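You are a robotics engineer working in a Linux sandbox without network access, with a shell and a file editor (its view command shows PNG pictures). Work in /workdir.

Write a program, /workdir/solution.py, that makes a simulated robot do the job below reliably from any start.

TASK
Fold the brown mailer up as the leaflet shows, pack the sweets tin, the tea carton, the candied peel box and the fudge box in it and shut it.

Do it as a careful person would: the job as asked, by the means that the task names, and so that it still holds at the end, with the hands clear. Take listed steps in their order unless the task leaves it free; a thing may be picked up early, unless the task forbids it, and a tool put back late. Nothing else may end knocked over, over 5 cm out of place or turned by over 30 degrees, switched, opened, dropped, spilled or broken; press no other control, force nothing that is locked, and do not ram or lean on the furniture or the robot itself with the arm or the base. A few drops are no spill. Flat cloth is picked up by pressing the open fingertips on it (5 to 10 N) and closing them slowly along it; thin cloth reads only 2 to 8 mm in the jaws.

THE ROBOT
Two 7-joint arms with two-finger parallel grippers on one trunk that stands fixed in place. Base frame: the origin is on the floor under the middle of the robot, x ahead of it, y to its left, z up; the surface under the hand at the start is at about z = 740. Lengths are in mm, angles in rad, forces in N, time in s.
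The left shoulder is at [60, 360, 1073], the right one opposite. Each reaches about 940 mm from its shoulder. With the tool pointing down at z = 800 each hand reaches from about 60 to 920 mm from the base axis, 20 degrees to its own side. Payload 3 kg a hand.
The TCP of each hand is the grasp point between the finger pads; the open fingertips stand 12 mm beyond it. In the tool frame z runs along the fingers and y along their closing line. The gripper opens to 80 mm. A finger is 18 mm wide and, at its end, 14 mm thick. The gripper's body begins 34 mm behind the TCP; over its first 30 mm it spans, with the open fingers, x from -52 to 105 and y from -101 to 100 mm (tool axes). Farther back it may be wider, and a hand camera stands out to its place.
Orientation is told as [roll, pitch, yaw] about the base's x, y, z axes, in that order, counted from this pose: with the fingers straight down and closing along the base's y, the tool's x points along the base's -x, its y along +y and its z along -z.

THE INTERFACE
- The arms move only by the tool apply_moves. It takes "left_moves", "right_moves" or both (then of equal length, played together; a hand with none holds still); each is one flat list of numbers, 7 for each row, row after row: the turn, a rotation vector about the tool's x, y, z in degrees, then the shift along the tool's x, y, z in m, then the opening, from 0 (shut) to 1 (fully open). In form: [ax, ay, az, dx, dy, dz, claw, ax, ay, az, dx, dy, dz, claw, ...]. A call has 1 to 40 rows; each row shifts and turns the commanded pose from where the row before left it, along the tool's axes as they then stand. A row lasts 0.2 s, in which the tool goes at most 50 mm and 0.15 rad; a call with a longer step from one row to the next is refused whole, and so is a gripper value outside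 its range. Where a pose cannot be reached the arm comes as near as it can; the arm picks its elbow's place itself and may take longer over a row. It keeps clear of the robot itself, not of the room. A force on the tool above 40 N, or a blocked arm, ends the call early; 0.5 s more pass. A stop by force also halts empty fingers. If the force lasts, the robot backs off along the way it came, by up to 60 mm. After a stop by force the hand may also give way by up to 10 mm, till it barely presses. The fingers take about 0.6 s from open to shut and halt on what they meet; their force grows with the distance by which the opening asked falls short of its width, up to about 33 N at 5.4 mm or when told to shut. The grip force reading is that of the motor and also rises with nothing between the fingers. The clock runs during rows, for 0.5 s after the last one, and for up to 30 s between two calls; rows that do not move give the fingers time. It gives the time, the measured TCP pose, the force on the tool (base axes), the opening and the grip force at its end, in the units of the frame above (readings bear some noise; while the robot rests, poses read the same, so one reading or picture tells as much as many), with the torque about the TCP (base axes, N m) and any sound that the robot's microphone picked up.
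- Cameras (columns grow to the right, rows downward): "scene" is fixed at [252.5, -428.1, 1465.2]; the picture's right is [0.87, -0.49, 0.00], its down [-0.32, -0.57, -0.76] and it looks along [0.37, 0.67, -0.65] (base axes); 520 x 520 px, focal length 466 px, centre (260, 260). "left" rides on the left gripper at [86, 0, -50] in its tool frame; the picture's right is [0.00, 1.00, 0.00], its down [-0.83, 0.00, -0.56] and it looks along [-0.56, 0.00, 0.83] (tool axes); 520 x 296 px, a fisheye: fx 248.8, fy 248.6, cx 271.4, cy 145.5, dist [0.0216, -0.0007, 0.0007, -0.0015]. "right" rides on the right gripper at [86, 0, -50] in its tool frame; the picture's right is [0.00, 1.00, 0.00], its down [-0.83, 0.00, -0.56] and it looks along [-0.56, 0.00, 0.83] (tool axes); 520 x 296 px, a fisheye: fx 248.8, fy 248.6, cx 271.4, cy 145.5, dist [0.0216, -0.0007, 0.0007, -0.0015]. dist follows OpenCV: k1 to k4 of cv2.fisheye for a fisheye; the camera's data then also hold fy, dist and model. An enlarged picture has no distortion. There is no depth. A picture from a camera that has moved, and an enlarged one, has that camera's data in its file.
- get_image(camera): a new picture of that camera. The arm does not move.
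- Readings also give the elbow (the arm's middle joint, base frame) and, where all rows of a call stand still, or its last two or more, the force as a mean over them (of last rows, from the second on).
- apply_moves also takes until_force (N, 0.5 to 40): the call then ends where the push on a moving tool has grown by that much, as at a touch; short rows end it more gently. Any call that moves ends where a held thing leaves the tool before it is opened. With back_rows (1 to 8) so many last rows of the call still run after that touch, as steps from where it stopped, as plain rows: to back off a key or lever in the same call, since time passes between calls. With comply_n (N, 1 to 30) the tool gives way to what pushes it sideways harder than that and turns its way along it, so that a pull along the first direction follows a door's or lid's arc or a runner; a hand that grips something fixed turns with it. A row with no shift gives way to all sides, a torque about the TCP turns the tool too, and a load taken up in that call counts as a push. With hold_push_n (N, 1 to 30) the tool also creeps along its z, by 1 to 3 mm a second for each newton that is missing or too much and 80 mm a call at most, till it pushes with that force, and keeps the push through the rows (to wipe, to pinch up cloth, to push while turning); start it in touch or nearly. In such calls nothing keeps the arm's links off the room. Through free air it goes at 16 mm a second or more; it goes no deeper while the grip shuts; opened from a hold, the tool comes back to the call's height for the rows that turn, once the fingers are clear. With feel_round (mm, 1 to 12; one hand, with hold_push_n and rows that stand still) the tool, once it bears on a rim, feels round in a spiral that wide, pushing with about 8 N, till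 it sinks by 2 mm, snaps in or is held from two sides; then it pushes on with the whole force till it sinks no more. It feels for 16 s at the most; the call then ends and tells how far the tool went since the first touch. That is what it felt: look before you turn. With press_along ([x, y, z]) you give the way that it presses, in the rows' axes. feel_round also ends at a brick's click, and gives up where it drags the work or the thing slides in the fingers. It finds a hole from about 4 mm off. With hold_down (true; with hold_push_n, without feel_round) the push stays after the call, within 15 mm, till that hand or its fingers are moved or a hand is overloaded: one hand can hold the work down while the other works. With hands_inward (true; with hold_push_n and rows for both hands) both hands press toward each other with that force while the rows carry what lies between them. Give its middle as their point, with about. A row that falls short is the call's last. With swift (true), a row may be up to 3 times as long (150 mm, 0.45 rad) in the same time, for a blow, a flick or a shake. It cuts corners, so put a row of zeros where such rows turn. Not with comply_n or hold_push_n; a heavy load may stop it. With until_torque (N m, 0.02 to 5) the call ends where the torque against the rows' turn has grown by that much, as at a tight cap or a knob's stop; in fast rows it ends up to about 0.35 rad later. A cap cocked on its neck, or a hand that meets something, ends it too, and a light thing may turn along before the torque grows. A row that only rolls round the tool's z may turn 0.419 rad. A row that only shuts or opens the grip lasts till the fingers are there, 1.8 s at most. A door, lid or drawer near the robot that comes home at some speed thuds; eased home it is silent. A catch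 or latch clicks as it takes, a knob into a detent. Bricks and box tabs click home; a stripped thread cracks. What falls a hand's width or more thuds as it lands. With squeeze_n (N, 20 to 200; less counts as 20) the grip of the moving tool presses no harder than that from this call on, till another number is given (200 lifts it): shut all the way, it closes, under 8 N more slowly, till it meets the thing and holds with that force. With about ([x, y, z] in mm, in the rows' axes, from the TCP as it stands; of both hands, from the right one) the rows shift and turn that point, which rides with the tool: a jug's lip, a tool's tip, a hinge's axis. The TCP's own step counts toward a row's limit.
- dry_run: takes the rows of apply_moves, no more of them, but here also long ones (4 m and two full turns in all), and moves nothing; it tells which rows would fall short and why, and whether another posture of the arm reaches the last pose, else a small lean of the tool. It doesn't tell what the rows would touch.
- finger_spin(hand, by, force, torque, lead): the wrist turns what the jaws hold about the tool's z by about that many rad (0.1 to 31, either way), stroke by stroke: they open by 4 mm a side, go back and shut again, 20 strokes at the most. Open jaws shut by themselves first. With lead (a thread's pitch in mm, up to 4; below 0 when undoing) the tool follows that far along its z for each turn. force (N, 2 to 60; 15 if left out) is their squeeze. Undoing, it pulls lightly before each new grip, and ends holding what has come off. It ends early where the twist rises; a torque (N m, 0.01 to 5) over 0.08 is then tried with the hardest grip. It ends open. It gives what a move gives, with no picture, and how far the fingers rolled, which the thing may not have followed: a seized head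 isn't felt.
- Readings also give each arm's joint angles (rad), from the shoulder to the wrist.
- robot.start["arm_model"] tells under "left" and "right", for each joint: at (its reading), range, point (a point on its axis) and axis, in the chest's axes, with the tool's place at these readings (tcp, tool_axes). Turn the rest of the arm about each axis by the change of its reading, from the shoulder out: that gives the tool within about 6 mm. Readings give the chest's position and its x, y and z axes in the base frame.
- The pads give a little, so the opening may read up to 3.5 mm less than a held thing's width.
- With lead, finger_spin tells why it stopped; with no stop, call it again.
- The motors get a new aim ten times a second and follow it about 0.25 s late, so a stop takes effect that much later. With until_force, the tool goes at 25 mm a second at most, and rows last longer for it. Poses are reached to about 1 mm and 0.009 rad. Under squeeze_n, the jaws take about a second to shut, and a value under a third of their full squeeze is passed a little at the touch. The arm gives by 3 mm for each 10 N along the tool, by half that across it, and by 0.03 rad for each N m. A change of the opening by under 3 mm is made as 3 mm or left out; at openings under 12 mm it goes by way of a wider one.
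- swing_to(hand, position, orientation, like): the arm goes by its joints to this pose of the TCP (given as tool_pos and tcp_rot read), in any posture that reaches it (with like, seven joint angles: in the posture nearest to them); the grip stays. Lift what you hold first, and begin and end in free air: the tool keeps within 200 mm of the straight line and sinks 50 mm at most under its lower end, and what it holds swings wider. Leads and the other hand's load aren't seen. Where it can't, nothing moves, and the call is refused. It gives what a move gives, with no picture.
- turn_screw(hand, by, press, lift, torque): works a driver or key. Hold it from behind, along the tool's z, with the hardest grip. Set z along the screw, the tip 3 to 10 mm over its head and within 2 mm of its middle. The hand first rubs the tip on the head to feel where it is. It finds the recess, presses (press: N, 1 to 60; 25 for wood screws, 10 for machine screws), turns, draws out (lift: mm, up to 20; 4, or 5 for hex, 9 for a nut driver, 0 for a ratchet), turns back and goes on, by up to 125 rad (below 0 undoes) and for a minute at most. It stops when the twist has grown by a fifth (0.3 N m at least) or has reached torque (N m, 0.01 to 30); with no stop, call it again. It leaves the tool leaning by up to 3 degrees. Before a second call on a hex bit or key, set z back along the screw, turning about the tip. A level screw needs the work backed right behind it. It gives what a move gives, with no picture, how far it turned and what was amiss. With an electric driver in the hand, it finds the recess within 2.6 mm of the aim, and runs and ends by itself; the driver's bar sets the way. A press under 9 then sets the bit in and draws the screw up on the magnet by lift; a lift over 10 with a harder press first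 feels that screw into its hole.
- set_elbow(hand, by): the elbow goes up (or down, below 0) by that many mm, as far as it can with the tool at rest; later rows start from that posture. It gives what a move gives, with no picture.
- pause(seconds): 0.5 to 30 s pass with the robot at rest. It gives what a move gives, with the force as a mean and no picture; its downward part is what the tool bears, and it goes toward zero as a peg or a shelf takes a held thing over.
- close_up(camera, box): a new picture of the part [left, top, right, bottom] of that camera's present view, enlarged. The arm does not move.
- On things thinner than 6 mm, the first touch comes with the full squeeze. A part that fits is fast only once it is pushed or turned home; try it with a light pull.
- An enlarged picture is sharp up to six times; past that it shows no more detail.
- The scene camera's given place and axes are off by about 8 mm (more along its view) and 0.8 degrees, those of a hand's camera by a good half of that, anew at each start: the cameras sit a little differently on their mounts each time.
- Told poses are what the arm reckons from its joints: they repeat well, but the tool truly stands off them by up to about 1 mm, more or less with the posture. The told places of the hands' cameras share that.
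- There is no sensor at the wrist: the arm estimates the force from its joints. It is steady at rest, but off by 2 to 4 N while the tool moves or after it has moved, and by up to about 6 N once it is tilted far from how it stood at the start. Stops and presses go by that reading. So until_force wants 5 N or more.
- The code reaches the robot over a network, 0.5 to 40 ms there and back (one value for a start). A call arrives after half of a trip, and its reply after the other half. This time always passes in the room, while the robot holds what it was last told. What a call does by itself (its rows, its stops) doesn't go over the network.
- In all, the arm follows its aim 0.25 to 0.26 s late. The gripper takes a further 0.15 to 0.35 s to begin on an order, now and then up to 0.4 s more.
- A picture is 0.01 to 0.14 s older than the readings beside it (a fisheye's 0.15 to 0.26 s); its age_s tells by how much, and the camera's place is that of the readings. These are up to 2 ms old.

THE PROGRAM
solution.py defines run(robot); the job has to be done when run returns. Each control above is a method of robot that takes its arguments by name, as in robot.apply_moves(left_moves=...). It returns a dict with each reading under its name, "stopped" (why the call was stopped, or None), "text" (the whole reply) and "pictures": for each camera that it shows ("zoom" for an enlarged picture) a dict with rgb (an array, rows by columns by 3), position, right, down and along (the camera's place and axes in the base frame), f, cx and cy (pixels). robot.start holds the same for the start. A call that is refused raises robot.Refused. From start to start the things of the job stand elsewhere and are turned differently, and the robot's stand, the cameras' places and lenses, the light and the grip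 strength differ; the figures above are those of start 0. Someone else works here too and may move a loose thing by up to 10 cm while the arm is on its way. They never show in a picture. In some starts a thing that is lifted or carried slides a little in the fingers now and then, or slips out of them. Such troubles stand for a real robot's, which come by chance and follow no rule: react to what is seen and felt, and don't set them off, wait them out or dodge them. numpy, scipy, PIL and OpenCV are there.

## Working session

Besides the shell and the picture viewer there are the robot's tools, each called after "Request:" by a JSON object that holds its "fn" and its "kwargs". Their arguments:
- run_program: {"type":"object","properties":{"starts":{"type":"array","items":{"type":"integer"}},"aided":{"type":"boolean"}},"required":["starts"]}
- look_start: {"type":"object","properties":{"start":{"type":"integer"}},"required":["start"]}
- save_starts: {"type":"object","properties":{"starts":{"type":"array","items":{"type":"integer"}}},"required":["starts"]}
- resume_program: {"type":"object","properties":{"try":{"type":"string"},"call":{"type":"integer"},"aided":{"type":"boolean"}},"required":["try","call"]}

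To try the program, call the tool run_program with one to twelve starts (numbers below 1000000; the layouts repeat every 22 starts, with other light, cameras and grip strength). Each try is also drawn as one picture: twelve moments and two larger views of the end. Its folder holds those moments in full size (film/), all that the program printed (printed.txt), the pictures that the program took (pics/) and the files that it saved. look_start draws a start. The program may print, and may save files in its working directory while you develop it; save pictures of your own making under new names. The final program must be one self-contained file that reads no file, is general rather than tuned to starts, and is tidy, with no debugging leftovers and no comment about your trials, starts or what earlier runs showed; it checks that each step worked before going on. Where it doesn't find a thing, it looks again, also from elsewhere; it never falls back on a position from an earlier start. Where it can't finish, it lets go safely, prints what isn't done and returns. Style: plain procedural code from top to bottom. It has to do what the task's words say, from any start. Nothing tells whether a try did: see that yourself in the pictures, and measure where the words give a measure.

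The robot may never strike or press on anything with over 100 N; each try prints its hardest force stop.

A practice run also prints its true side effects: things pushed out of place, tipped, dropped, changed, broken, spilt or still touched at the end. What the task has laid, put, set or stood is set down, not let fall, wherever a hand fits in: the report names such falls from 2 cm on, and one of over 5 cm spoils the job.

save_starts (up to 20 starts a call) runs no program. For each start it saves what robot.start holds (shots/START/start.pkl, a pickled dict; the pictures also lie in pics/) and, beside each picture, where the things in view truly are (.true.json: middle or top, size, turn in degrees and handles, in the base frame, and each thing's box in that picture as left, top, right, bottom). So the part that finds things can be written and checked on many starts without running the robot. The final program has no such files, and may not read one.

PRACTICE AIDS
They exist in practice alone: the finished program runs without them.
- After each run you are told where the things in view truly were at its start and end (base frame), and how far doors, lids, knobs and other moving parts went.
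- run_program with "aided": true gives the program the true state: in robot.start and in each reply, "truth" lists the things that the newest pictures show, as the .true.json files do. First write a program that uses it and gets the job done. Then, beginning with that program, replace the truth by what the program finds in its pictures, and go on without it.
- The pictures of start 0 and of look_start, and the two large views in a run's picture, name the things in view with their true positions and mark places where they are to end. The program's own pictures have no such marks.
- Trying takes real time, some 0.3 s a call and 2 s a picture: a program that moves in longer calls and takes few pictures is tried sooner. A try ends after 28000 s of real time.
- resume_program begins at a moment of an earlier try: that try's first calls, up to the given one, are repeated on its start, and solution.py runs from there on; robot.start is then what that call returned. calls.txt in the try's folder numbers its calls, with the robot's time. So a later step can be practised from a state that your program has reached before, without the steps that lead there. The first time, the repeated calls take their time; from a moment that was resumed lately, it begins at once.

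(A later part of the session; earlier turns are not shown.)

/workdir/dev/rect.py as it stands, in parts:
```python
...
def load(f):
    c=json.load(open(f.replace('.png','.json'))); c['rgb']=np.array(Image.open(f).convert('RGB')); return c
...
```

View /workdir/start0/pics/000_scene.png

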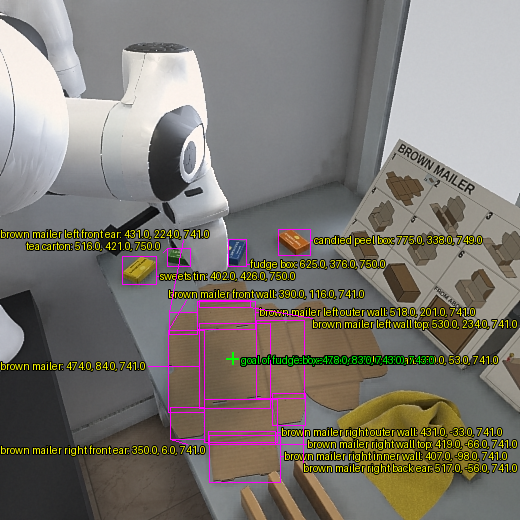

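View /workdir/pics/a.png

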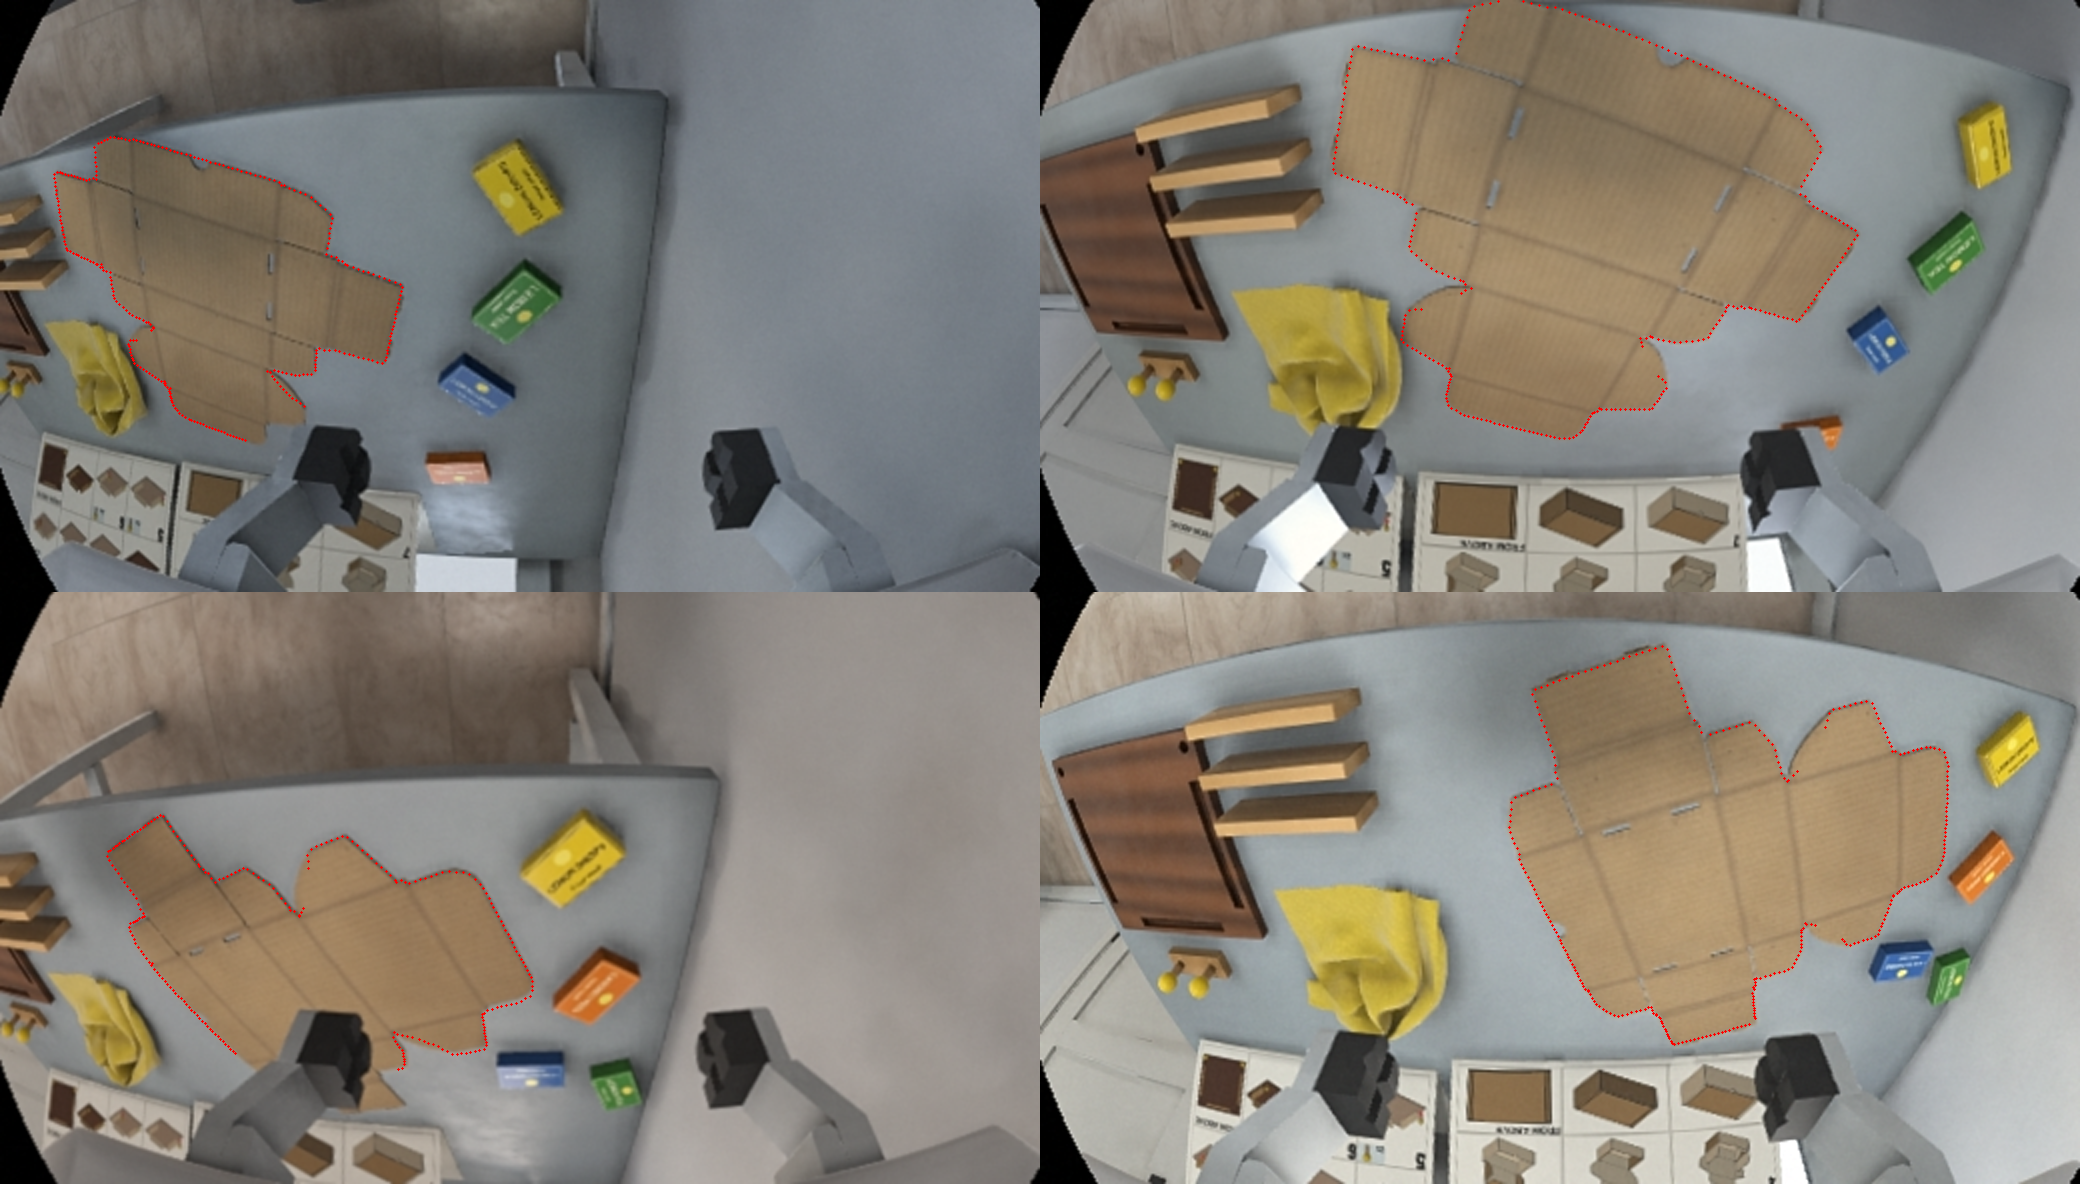

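```bash
cd /workdir; cat dev/rect.py dev/top2.py dev/items.py dev/wall.py dev/lay.py; python3 -c "
import json,glob
for f in sorted(glob.glob('shots/4/pics/*.true.json')):
    d=json.load(open(f)); print(f, d.keys())
    for t in d['things']: print('  ',{k:v for k,v in t.items() if k!='box'})
    break
"; ls runs | tail -30; ls runs/071_start4; tail -5 runs/071_start4/log.txt | cut -c1-1500
```

```text
import numpy as np, cv2, json
from PIL import Image
def load(f):
    c=json.load(open(f.replace('.png','.json'))); c['rgb']=np.array(Image.open(f).convert('RGB')); return c
def project(c,P):
    d=P-np.array(c['position']); x=d@np.array(c['right']); y=d@np.array(c['down']); z=d@np.array(c['along'])
    if c.get('model')=='fisheye':
        r=np.hypot(x,y)+1e-9; th=np.arctan2(r,z); k=c['dist']; td=th*(1+k[0]*th**2+k[1]*th**4+k[2]*th**6+k[3]*th**8)
        return c['f']*td*x/r+c['cx'], c['fy']*td*y/r+c['cy']
    return c['f']*x/z+c['cx'], c['f']*y/z+c['cy']
def rectify(c,cx,cy,yaw,xr,yr,s,z=743):
    a=np.radians(yaw); X,Y=np.meshgrid(np.arange(xr[0],xr[1],1/s),np.arange(yr[1],yr[0],-1/s))
    P=np.stack([cx+X*np.cos(a)-Y*np.sin(a),cy+X*np.sin(a)+Y*np.cos(a),np.full_like(X,z)],-1)
    u,v=project(c,P)
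    return cv2.remap(c['rgb'],(u-0.5).astype('f4'),(v-0.5).astype('f4'),cv2.INTER_CUBIC)
def grid(im,xr,yr,s,step=20):
    im=im.copy()
    for x in range(int(np.ceil(xr[0]/step))*step,xr[1],step):
        for y in range(int(np.ceil(yr[0]/step))*step,yr[1],step):
            cv2.circle(im,(int((x-xr[0])*s),int((yr[1]-y)*s)),1,(255,0,0),-1)
        cv2.putText(im,str(x),(int((x-xr[0])*s)-10,12),0,0.4,(255,255,0))
    for y in range(int(np.ceil(yr[0]/step))*step,yr[1],step):
        cv2.putText(im,str(y),(0,int((yr[1]-y)*s)+4),0,0.4,(255,255,0))
    return im
import sys,pickle; sys.path.insert(0,'dev')
from rect import *
ims=[]
for i in range(20):
    s=pickle.load(open(f'shots/{i}/start.pkl','rb'))
    c=s['pictures']['scene']
    xr=(-600,700); yr=(150,1050); sc=0.36
    im=rectify(c,0,0,-90,xr,yr,sc,740)
    for x in range(200,1150,100):
        for y in range(-700,700,100): cv2.circle(im,(int((-y-xr[0])*sc),int((yr[1]-x)*sc)),2 if (x==500 and y==0) else 1,(255,255,0),-1)
    cv2.putText(im,str(i),(5,20),0,0.7,(0,255,0),2)
    ims.append(im)
Image.fromarray(np.vstack([np.hstack(ims[i:i+4]) for i in range(0,20,4)])).save('pics/a.png')
import json,glob,numpy as np
for i in range(20):
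    T={}; rack=[]
    for f in glob.glob(f'shots/{i}/pics/*.true.json'):
        d=json.load(open(f)); d=d if isinstance(d,list) else d.get('things',d)
        for t in d:
            T[t['name']]=t
            if t['name']=='holder side': rack.append(t['centre'])
    wall=np.mean([r[1] for r in rack])+787 if rack else np.nan
    edge=min(r[0] for r in rack)-47 if rack else np.nan
    s=f'{i:2d} edge {edge:.0f} wall {wall:.0f} '
    for n in ('sweets tin','tea carton','candied peel box','fudge box'):
        t=T.get(n)
        s+= f"| {n[:3]} {t['centre'][0]:.0f},{t['centre'][1]:.0f} a{(t['yaw']+90)%180-90:4.0f} dw{wall-t['centre'][1]:4.0f} " if t else f'| {n[:3]} unseen '
    print(s)
import sys,pickle; sys.path.insert(0,'dev')
from rect import *
ims=[]
for i in (4,9,10,5):
    c=pickle.load(open(f'shots/{i}/start.pkl','rb'))['pictures']['scene']
    row=[]
    for z in (740,0):
        xr=(-850,-250); yr=(100,900) ; sc=0.75
        im=rectify(c,0,0,-90,xr,yr,sc,z).copy()
        for y in range(450,850,50):
            u=int((-y-xr[0])*sc); cv2.line(im,(u,0),(u,14),(255,0,0)); cv2.putText(im,str(y),(u-14,26),0,0.4,(255,0,0))
            for x in range(200,900,100): cv2.circle(im,(u,int((yr[1]-x)*sc)),1,(255,0,0),-1)
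        row.append(im)
    ims.append(np.vstack(row))
Image.fromarray(np.hstack(ims)).save('pics/b.png')
import json,glob,numpy as np
for i in range(20):
    T={}; H=[]
    for f in glob.glob(f'shots/{i}/pics/*.true.json'):
        for t in json.load(open(f))['things']:
            T[t['name']]=t
            if t['name']=='holder side' and t['centre'] not in [h['centre'] for h in H]: H.append(t)
    m=T.get('brown mailer'); a=np.radians(45 if i in(12,16) else 0); R=np.array([[np.cos(a),-np.sin(a)],[np.sin(a),np.cos(a)]])
    if not m: print(i,'-'); continue
    y=np.radians(m['yaw']); c=R@(np.array(m['centre'][:2])+55*np.array([-np.sin(y),np.cos(y)]))
    f=lambda t:np.round(R@t['centre'][:2]-c).astype(int).tolist()
    print(i,c.round(),round(m['yaw']+np.degrees(a)),'items',[f(T[k]) for k in('sweets tin','tea carton','candied peel box','fudge box') if k in T],'rack',[f(h) for h in H][:3],H and H[0]['size'],[(k,f(t)) for k,t in T.items() if 'centre' in t and not k.startswith(('brown','holder','sweets','tea','candied','fudge','goal'))][:4])
shots/4/pics/000_left.true.json dict_keys(['time_s', 'things'])
   {'name': 'brown mailer', 'centre': [512.0, 138.0, 741.0], 'size': [186.0, 118.0, 3.0], 'yaw': -94.0, 'tilt': 0, 'foot_top_z': [740.0, 743.0]}
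   {'name': 'sweets tin', 'centre': [727.0, 327.0, 750.0], 'size': [70.0, 46.0, 20.0], 'yaw': 27.0, 'tilt': 0, 'foot_top_z': [740.0, 760.0]}
   {'name': 'brown mailer inside', 'top': [516.0, 138.0, 743.0], 'size': [142.0, 91.0], 'yaw': -94.0}
   {'name': 'tea carton', 'centre': [656.0, 502.0, 750.0], 'size': [76.0, 46.0, 20.0], 'yaw': -172.0, 'tilt': 0, 'foot_top_z': [740.0, 760.0]}
   {'name': 'candied peel box', 'centre': [506.0, 443.0, 749.0], 'size': [76.0, 44.0, 19.0], 'yaw': -76.0, 'tilt': 0, 'foot_top_z': [740.0, 759.0]}
   {'name': 'fudge box', 'centre': [786.0, 435.0, 750.0], 'size': [72.0, 44.0, 20.0], 'yaw': 158.0, 'tilt': 0, 'foot_top_z': [740.0, 760.0]}
   {'name': 'brown mailer right outer wall', 'centre': [504.0, 13.0, 741.0], 'moves': 'turns', 'axis': [-1.0, 0.06, 0.0], 'pivot': [506.0, 45.0, 741.0], 'now': -0.0, 'shut_open': [90.0, 0.0]}
   {'name': 'brown mailer right wall top', 'centre': [502.0, -21.0, 741.0], 'moves': 'turns', 'axis': [-1.0, 0.06, 0.0], 'pivot': [502.0, -18.0, 741.0], 'now': 0.0, 'shut_open': [90.0, 0.0]}
   {'name': 'brown mailer right inner wall', 'centre': [500.0, -56.0, 741.0], 'handles': [[499.0, -79.0, 741.0]], 'moves': 'turns', 'axis': [-1.0, 0.06, 0.0], 'pivot': [502.0, -25.0, 741.0], 'now': 0.0, 'shut_open': [90.0, 0.0]}
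   {'name': 'brown mailer right back ear', 'centre': [594.0, 16.0, 741.0], 'handles': [[589.0, -4.0, 741.0]], 'moves': 'turns', 'axis': [-1.0, 0.06, 0.0], 'pivot': [598.0, 43.0, 741.0], 'now': 0.0, 'shut_open': [90.0, 0.0]}
   {'name': 'brown mailer right front ear', 'centre': [416.0, 28.0, 741.0], 'handles': [[419.0, 7.0, 741.0]], 'moves': 'turns', 'axis': [-1.0, 0.06, 0.0], 'pivot': [416.0, 54.0, 741.0], 'now': -0.0, 'shut_open': [90.0, 0.0]}
   {'name': 'brown mailer back wall', 'centre': [603.0, 132.0, 741.0], 'moves': 'turns', 'axis': [-0.06, -1.0, 0.0], 'pivot': [571.0, 134.0, 741.0], 'now': -0.0, 'shut_open': [90.0, 0.0]}
   {'name': 'holder side', 'centre': [521.0, -185.0, 766.0], 'size': [150.0, 14.0, 52.0], 'yaw': -90.0, 'tilt': 0, 'foot_top_z': [740.0, 792.0]}
   {'name': 'holder side', 'centre': [567.0, -185.0, 766.0], 'size': [150.0, 14.0, 52.0], 'yaw': -90.0, 'tilt': 0, 'foot_top_z': [740.0, 792.0]}
   {'name': 'holder side', 'centre': [475.0, -185.0, 766.0], 'size': [150.0, 14.0, 52.0], 'yaw': -90.0, 'tilt': 0, 'foot_top_z': [740.0, 792.0]}
   {'name': 'brown mailer right lid wing', 'centre': [685.0, 22.0, 741.0], 'handles': [[696.0, -2.0, 741.0]], 'moves': 'turns', 'axis': [-1.0, 0.06, 0.0], 'pivot': [685.0, 45.0, 741.0], 'now': 0.0, 'shut_open': [90.0, 0.0]}
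045_start5
046_start5
047_start0
047_start19
047_start5
047_start7
048_start4
049_start4
050_start4
051_start4
052_start4
053_start4
054_start4
055_start4
056_start4
057_start4
058_start4
059_start4
060_start4
061_start4
062_start4
063_start4
064_start4
065_start4
066_start4
067_start4
068_start4
069_start4
070_start4
071_start4
calls.txt
film
film.png
log.txt
pics
printed.txt
sheet.png
solution.py
{'stopped': None, 'clock': 509.5, 'left_tool_pos': [587.9, 198.4, 785.2], 'left_tcp_rot': [0.002, -0.613, -2.395], 'left_force': [1.1, -1.3, 0.0], 'left_ft_torque': [0.33, 0.02, -0.12], 'left_opening': 0.0, 'left_gripper_force': 18.8, 'left_joint angles': [0.661, 0.777, -0.56, 1.831, 0.904, 1.274, -2.806], 'left_elbow': [301.1, 228.0, 1249.0], 'right_tool_pos': [489.4, 127.7, 878.5], 'right_tcp_rot': [-0.204, 0.003, 1.534], 'right_force': [1.1, 1.3, 2.3], 'right_ft_torque': [0.12, 0.28, 0.05], 'right_opening': 39.7, 'right_gripper_force': 2.7, 'right_joint angles': [0.515, 0.543, 0.379, 1.901, -0.578, 0.677, -0.26], 'right_elbow': [244.1, -221.0, 1304.1], "left joints allow a turn about the tool's z of": [0.873, 0.0], 'chest position': [-0.0, -0.0, 1073.2], 'chest axes': [[1.0, 0.0, 0.0], [0.0, 1.0, 0.0], [0.0, 0.0, 1.0]], 'stops so far': '3, the hardest at 52 N'}
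{'stopped': None, 'clock': 511.0, 'left_tool_pos': [588.1, 198.7, 785.1], 'left_tcp_rot': [0.0, -0.613, -2.393], 'left_force': [2.2, -1.4, -1.0], 'left_ft_torque': [0.34, -0.04, -0.14], 'left_opening': 0.0, 'left_gripper_force': 18.6, 'left_joint angles': [0.661, 0.778, -0.559, 1.829, 0.904, 1.274, -2.805], 'left_elbow': [301.1, 228.0, 1249.0], 'right_tool_pos': [474.6, 128.3, 850.0], 'right_tcp_rot': [-0.346, 0.0, 1.532], 'right_force': [-0.9, 1.4, 2.2], 'right_ft_torque': [0.03, 0.43, 0.17], 'right_opening': 39.7, 'right_gripper_force': 3.0, 'right_joint angles': [0.648, 0.548, 0.25, 1.967, -0.806, 0.562, -0.009], 'right_elbow': [233.9, -203.1, 1301.0], "right joints allow a turn about the tool's z of": [3.316, -3.84], 'chest position': [-0.1, -0.0, 1073.2], 'chest axes': [[1.0, 0.0, 0.0001], [0.0, 1.0, 0.0], [-0.0001, 0.0, 1.0]], 'stops so far': '3, the hardest at 52 N'}
{'stopped': None, 'clock': 512.9, 'left_tool_pos': [587.9, 198.7, 785.0], 'left_tcp_rot': [0.0, -0.613, -2.393], 'left_force': [0.9, -1.2, 0.1], 'left_ft_torque': [0.16, -0.03, -0.18], 'left_opening': 0.0, 'left_gripper_force': 18.8, 'left_joint angles': [0.661, 0.778, -0.559, 1.831, 0.902, 1.274, -2.805], 'left_elbow': [301.1, 228.0, 1249.0], 'right_tool_pos': [470.6, 127.8, 835.6], 'right_tcp_rot': [-0.358, 0.0, 1.536], 'right_force': [-3.2, -0.1, 3.6], 'right_ft_torque': [0.37, 0.43, 0.13], 'right_opening': 40.0, 'right_gripper_force': 2.5, 'right_joint angles': [0.672, 0.571, 0.225, 1.97, -0.852, 0.538, 0.04], 'right_elbow': [234.9, -196.9, 1296.1], "right joints allow a turn about the tool's z of": [3.316, -3.84], 'chest position': [-0.0, -0.0, 1073.2], 'chest axes': [[1.0, 0.0, 0.0], [0.0, 1.0, 0.0], [0.0, 0.0, 1.0]], 'stops so far': '3, the hardest at 52 N'}
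{'stopped': None, 'clock': 515.0, 'left_tool_pos': [588.1, 198.6, 785.1], 'left_tcp_rot': [0.0, -0.613, -2.393], 'left_force': [1.1, -1.1, 0.1], 'left_ft_torque': [0.15, 0.04, -0.16], 'left_opening': 0.0, 'left_gripper_force': 19.1, 'left_joint angles': [0.661, 0.778, -0.559, 1.831, 0.902, 1.274, -2.805], 'left_elbow': [301.1, 228.0, 1249.0], 'right_tool_pos': [432.1, 129.2, 816.9], 'right_tcp_rot': [-0.005, 0.001, 1.538], 'right_force': [2.1, 2.3, 3.5], 'right_ft_torque': [-0.02, 0.15, 0.14], 'right_opening': 80.0, 'right_gripper_force': 0.1, 'right_joint angles': [0.457, 0.642, 0.473, 1.946, -0.471, 0.661, -0.307], 'right_elbow': [266.1, -216.9, 1282.1], "right joints allow a turn about the tool's z of": [3.316, -3.665], 'chest position': [-0.0, -0.0, 1073.2], 'chest axes': [[1.0, 0.0, 0.0], [0.0, 1.0, 0.0], [0.0, 0.0, 1.0]], 'stops so far': '3, the hardest at 52 N'}
{'stopped': None, 'clock': 517.9, 'left_tool_pos': [624.2, 258.3, 899.9], 'left_tcp_rot': [0.0, -0.613, -2.393], 'left_force': [0.4, 0.4, 0.3], 'left_ft_torque': [0.13, -0.16, -0.01], 'left_opening': 0.0, 'left_gripper_force': 18.6, 'left_joint angles': [0.506, 0.611, -0.546, 1.733, 0.693, 1.454, -2.717], 'left_elbow': [289.8, 281.7, 1292.2], 'right_tool_pos': [431.6, 129.3, 915.2], 'right_tcp_rot': [-0.002, 0.003, 1.537], 'right_force': [0.6, 0.7, -0.7], 'right_ft_torque': [0.22, 0.23, 0.02], 'right_opening': 80.0, 'right_gripper_force': 0.1, 'right_joint angles': [0.384, 0.459, 0.574, 1.951, -0.339, 0.827, -0.393], 'right_elbow': [230.9, -243.0, 1326.0], "left joints allow a turn about the tool's z of": [1.047, -3.84], "right joints allow a turn about the tool's z of": [2.618, -3.665], 'chest position': [0.1, -0.1, 1073.2], 'chest axes': [[1.0, 0.0, -0.0001], [0.0, 1.0, 0.0001], [0.0001, -0.0001, 1.0]],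 'stops so far': '3, the hardest at 52 N'}
```

```bash
cd /workdir; cat > dev/t0.py <<'E'
import pickle,numpy as np
from PIL import Image
np.set_printoptions(precision=2,suppress=True,linewidth=200)
ims=[]
for i in (12,16,2,13):
    s=pickle.load(open(f'shots/{i}/start.pkl','rb'))
    ims.append(np.hstack([s['pictures'][c]['rgb'] for c in('left','right')]+[np.array(Image.fromarray(s['pictures']['scene']['rgb']).resize((296,296)))]))
    print(i,s['left_tool_pos'],s['right_tool_pos'],s['left_tcp_rot'],s['right_tcp_rot'],s['left_joint angles'],s['right_joint angles'],s['chest position'])
Image.fromarray(np.vstack(ims)).save('pics/a.png')
for h in('left','right'):
    for k,v in s['arm_model'][h].items(): print(h,k,np.array(v).tolist())
print(s.keys())
E
python3 dev/t0.py; python3 dev/items.py
```

```text
12 [556.3, 19.3, 978.9] [494.1, -471.3, 1019.9] [0.0, 0.0, 0.0] [-0.002, 0.0, 0.003] [0.524, 0.26, 0.082, 1.974, -0.026, 0.908, 0.62] [-0.26, -0.234, 0.01, 2.471, 0.0, 0.902, -0.255] [-0.1, 0.0, 1072.9]
16 [657.4, 130.8, 992.6] [544.5, -384.0, 1043.8] [0.0, 0.0, -0.002] [0.0, 0.0, 0.002] [0.281, 0.351, 0.096, 1.805, -0.04, 0.988, 0.391] [-0.056, -0.154, 0.007, 2.321, 0.002, 0.976, -0.052] [0.0, 0.0, 1073.2]
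2 [464.8, 486.7, 1045.2] [582.6, 6.3, 1077.3] [0.0, -0.002, 0.0] [0.0, 0.0, 0.0] [-0.335, -0.344, 0.03, 2.508, 0.012, 0.974, -0.312] [0.538, 0.271, 0.082, 1.695, -0.024, 1.178, 0.627] [-0.1, -0.1, 1073.0]
13 [308.8, 478.6, 1023.7] [524.2, 84.3, 980.9] [0.0, 0.0, 0.0] [0.0, 0.0, 0.0] [0.243, -1.077, -0.681, 2.896, -0.616, 1.272, 0.08] [0.714, 0.372, 0.054, 1.803, -0.024, 0.969, 0.778] [-0.1, 0.2, 1073.1]
left at [0.24173, -1.07687, -0.67998, 2.89602, -0.6168, 1.27304, 0.08098]
left range [[-2.86234, 2.86234], [-1.72788, 1.72788], [-2.86234, 2.86234], [0.10472, 3.03687], [-2.86234, 2.86234], [-0.57596, 3.12414], [-3.64774, 2.07694]]
left point [[60.0, 360.0, 0.0], [60.0, 360.0, 0.0], [-210.1, 426.6, 149.8], [-168.2, 469.7, 206.3], [221.2, 485.9, 157.9], [221.2, 485.9, 157.9], [308.9, 478.7, 50.9]]
left axis [[0.0, 0.0, -1.0], [0.2394, 0.9709, 0.0], [0.8548, -0.2108, -0.4741], [-0.1033, 0.8263, -0.5536], [-0.9528, 0.0776, 0.2935], [0.0809, 0.9967, -0.0008], [0.0002, 0.0008, 1.0]]
left slides [False, False, False, False, False, False, False]
left tcp [308.9, 478.7, -49.1]
left tool_axes [[-1.0, 0.0, 0.0002], [0.0, 1.0, -0.0008], [-0.0002, -0.0008, -1.0]]
right at [0.71401, 0.37123, 0.05463, 1.8024, -0.02374, 0.96936, 0.77789]
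right range [[-2.86234, 2.86234], [-1.72788, 1.72788], [-2.86234, 2.86234], [0.10472, 3.03687], [-2.86234, 2.86234], [-0.57596, 3.12414], [-3.64774, 2.07694]]
right point [[60.0, -360.0, 0.0], [60.0, -360.0, 0.0], [146.6, -285.0, 294.5], [201.7, -231.3, 264.6], [461.6, 22.4, 115.1], [461.6, 22.4, 115.1], [524.2, 84.1, 8.0]]
right axis [[0.0, 0.0, 1.0], [-0.6548, 0.7558, 0.0], [0.2741, 0.2375, 0.9319], [-0.6923, 0.7213, 0.0198], [0.5867, 0.5787, -0.5664], [-0.7021, 0.7121, 0.0003], [-0.0007, -0.0003, -1.0]]
right slides [False, False, False, False, False, False, False]
right tcp [524.2, 84.1, -92.0]
right tool_axes [[-1.0, -0.0005, 0.0007], [-0.0005, 1.0, -0.0003], [-0.0007, -0.0003, -1.0]]
dict_keys(['stopped', 'text', 'clock', 'left_tool_pos', 'left_tcp_rot', 'left_force', 'left_ft_torque', 'left_opening', 'left_gripper_force', 'left_joint angles', 'left_elbow', 'right_tool_pos', 'right_tcp_rot', 'right_force', 'right_ft_torque', 'right_opening', 'right_gripper_force', 'right_joint angles', 'right_elbow', 'chest position', 'chest axes', 'pictures', 'arm_model'])
 0 edge nan wall nan | swe 402,426 a  32 dw nan | tea 516,421 a -43 dw nan | can 775,338 a -84 dw nan | fud 625,376 a  46 dw nan 
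 1 edge nan wall nan | swe 633,286 a  19 dw nan | tea 424,451 a  10 dw nan | can 514,452 a  70 dw nan | fud 674,453 a -32 dw nan 
 2 edge 520 wall 602 | swe 544,437 a  -1 dw 165 | tea 644,496 a  43 dw 106 | can 753,469 a  83 dw 133 | fud 745,365 a  -1 dw 237 
 3 edge 328 wall 702 | swe 398,614 a  36 dw  88 | tea 526,605 a -81 dw  97 | can 636,611 a -54 dw  91 | fud 610,477 a -76 dw 225 
 4 edge 428 wall 602 | swe 727,327 a  27 dw 275 | tea 656,502 a   8 dw 100 | can 506,443 a -76 dw 159 | fud 786,435 a -22 dw 167 
 5 edge nan wall nan | swe 437,539 a -26 dw nan | tea 450,412 a -26 dw nan | can 604,364 a -32 dw nan | fud 546,528 a -35 dw nan 
 6 edge nan wall nan | swe 428,394 a  53 dw nan | tea 401,521 a  87 dw nan | can 532,490 a -78 dw nan | fud 650,528 a -11 dw nan 
 7 edge 428 wall 552 | swe 487,434 a -44 dw 118 | tea 794,498 a  18 dw  54 | can 626,461 a -33 dw  91 | fud 758,399 a -88 dw 153 
 8 edge nan wall nan | swe 551,457 a -47 dw nan | tea 676,316 a  57 dw nan | can 775,293 a  22 dw nan | fud 714,434 a  54 dw nan 
 9 edge nan wall nan | swe 452,483 a -45 dw nan | tea 575,464 a   3 dw nan | can 614,247 a -63 dw nan | fud 474,391 a -24 dw nan 
10 edge nan wall nan | swe 458,418 a  -6 dw nan | tea 593,450 a  13 dw nan | can 608,344 a  64 dw nan | fud 752,388 a -13 dw nan 
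11 edge nan wall nan | swe 634,483 a -75 dw nan | tea 682,384 a  62 dw nan | can 470,471 a -87 dw nan | fud 543,373 a  20 dw nan 
12 edge 258 wall 220 | swe 700,-66 a -23 dw 286 | tea 766,4 a -50 dw 216 | can 863,-293 a -83 dw 513 | fud 846,-113 a  32 dw 333 
13 edge nan wall nan | swe 317,517 a -66 dw nan | tea 555,521 a -33 dw nan | can 560,403 a -52 dw nan | fud 401,422 a -80 dw nan 
14 edge nan wall nan | swe 412,448 a  50 dw nan | tea 711,418 a -86 dw nan | can 599,446 a -36 dw nan | fud 690,531 a  75 dw nan 
15 edge nan wall nan | swe 337,406 a  65 dw nan | tea 447,463 a -48 dw nan | can 666,384 a -74 dw nan | fud 552,399 a  86 dw nan 
16 edge nan wall nan | swe 840,-138 a  45 dw nan | tea 869,-42 a -47 dw nan | can 749,-11 a  72 dw nan | fud 843,-251 a -36 dw nan 
17 edge nan wall nan | swe 428,457 a  76 dw nan | tea 628,462 a  42 dw nan | can 612,355 a  -4 dw nan | fud 756,414 a   4 dw nan 
18 edge 420 wall 552 | swe 402,455 a  -6 dw  97 | tea 414,338 a  25 dw 214 | can 592,313 a  77 dw 239 | fud 697,381 a  32 dw 171 
19 edge nan wall nan | swe 491,375 a -18 dw nan | tea 506,478 a -90 dw nan | can 650,467 a -75 dw nan | fud 769,449 a  81 dw nan 
```

View /workdir/pics/a.png

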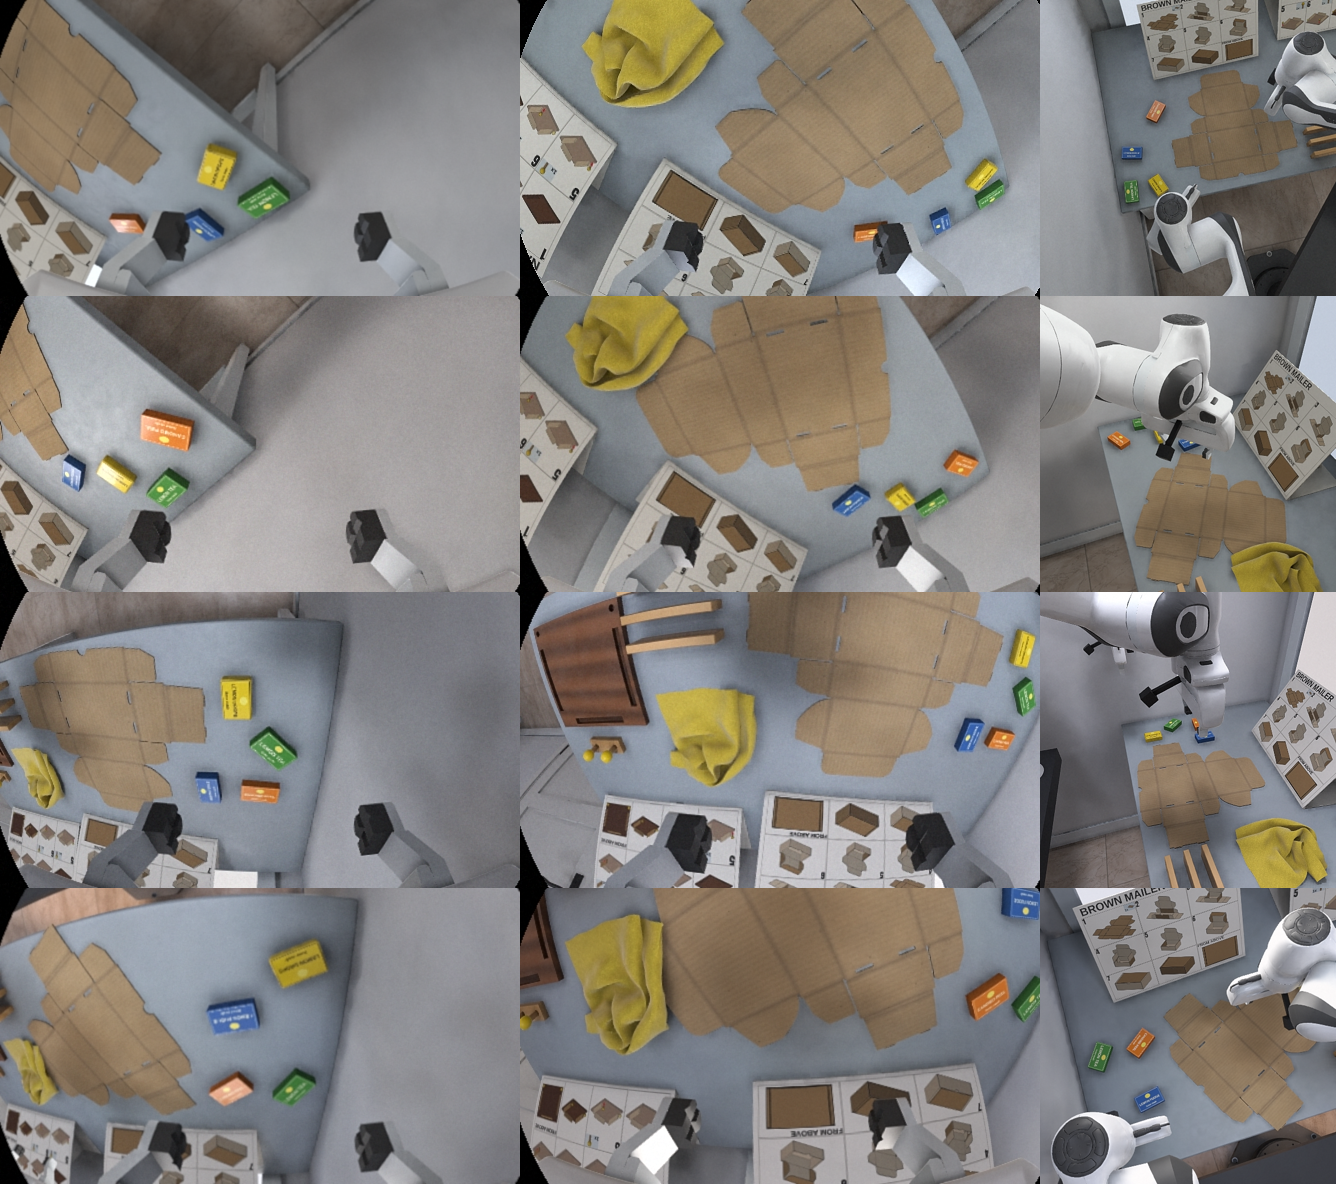

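```bash
cd /workdir; cat runs/*/printed.txt | grep -E "STOPPED|NOTE|refused" | sed -E 's/[-0-9.]+/N/g' | sort | uniq -c | sort -rn | cut -c1-420 | head -40; cat runs/*/log.txt | grep -o "'[a-z_A-Z ]*':" | sort | uniq -c | sort -rn | tail -12; grep -h -m1 heard runs/*/log.txt | head -1 | cut -c1-200;  grep -h -o "'heard[^,]*," runs/*/log.txt | sort | uniq -c
```

```text
     16    NOTE ['stops so far: N, the hardest at N N']
      9 STOPPED stopped in row N (left hand): the force on the tool passed its limit at N N (the readings are from after the stop); the commanded pose is now the measured one ['stops so far: N, the hardest at N N', 'stopped in row N (left hand): the force on the tool passed its limit at N N (the readings are from after the stop); the commanded pose is now the measured one']
      8 STOPPED stopped in row N (right hand): the force on the tool passed its limit at N N (the readings are from after the stop); the commanded pose is now the measured one
      7    NOTE ['the left wrist leant on something, up to N N']
      5 STOPPED stopped in row N (right hand): the force on the tool passed its limit at N N (the readings are from after the stop); the commanded pose is now the measured one ['stops so far: N, the hardest at N N', 'stopped in row N (right hand): the force on the tool passed its limit at N N (the readings are from after the stop); the commanded pose is now the measured one']
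      4 STOPPED stopped in row N (left hand): the held thing left the tool; the commanded pose is now the measured one ['stopped in row N (left hand): the held thing left the tool; the commanded pose is now the measured one']
      4 STOPPED stopped in row N (left hand): the force on the tool changed by as much as was asked; the commanded pose now lies on the row's line, as far along as the tool got ['stops so far: N, the hardest at N N', "stopped in row N (left hand): the force on the tool changed by as much as was asked; the commanded pose now lies on the row's line, as far along as the tool got"]
      3    NOTE ['heard: click, click']
      2 STOPPED stopped in row N (right hand): the force on the tool changed by as much as was asked; the commanded pose now lies on the row's line, as far along as the tool got
      2    NOTE ['left hand out of reach, approached as far as the arm can: row N (row N: the arm would meet the other arm; short by N mm and N rad)']
      1 STOPPED stopped in row N (right hand): the held thing left the tool; the commanded pose is now the measured one ['stopped in row N (right hand): the held thing left the tool; the commanded pose is now the measured one']
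      1 STOPPED stopped in row N (left hand): the force on the tool passed its limit at N N (the readings are from after the stop); the commanded pose is now the measured one ['stopped in row N (left hand): the force on the tool passed its limit at N N (the readings are from after the stop); the commanded pose is now the measured one']
      1 STOPPED stopped in row N (left hand): the force on the tool passed its limit at N N (the readings are from after the stop); the commanded pose is now the measured one
      1 STOPPED stopped in row N (left hand): the arm was blocked; the commanded pose is now the measured one ['the left forearm leant on something, up to N N', 'stops so far: N', 'stopped in row N (left hand): the arm was blocked; the commanded pose is now the measured one']
      1 STOPPED stopped in row N (left hand): the arm was blocked; the commanded pose is now the measured one ['the left forearm leant on something, up to N N', 'hardest press of base, trunk or arm so far: N N', 'stops so far: N', 'stopped in row N (left hand): the arm was blocked; the commanded pose is now the measured one']
      1 STOPPED stopped in row N (left hand): the arm was blocked (forearm on something outside); the commanded pose is now the measured one ['the left forearm leant on something, up to N N', 'stops so far: N', 'stopped in row N (left hand): the arm was blocked (forearm on something outside); the commanded pose is now the measured one']
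      1    NOTE ['right hand out of reach, approached as far as the arm can: row N (row N: the arm would meet the other arm; short by N mm and N rad)']
      1    NOTE ['right hand out of reach, approached as far as the arm can: row N (row N: the arm is stretched; short by N mm and N rad)']
      1    NOTE ['left hand out of reach, approached as far as the arm can: row N (row N: joint N, N at its end (N is at the shoulder); short by N mm and N rad)']
    691 'left_joint angles':
    691 'left_gripper_force':
    691 'left_ft_torque':
    691 'left_force':
    691 'left_elbow':
    691 'clock':
    691 'chest position':
    691 'chest axes':
    111 'stops so far':
     47 'right_mean force':
     47 'left_mean force':
      2 'heard':
{'stopped': None, 'clock': 211.7, 'left_tool_pos': [499.1, 227.5, 779.6], 'left_tcp_rot': [0.077, 0.0, -0.014], 'left_force': [1.6, 2.0, -0.5], 'left_ft_torque': [-0.31, 0.3, 0.1], 'left_opening': 9.9
      2 'heard': 'click,
```

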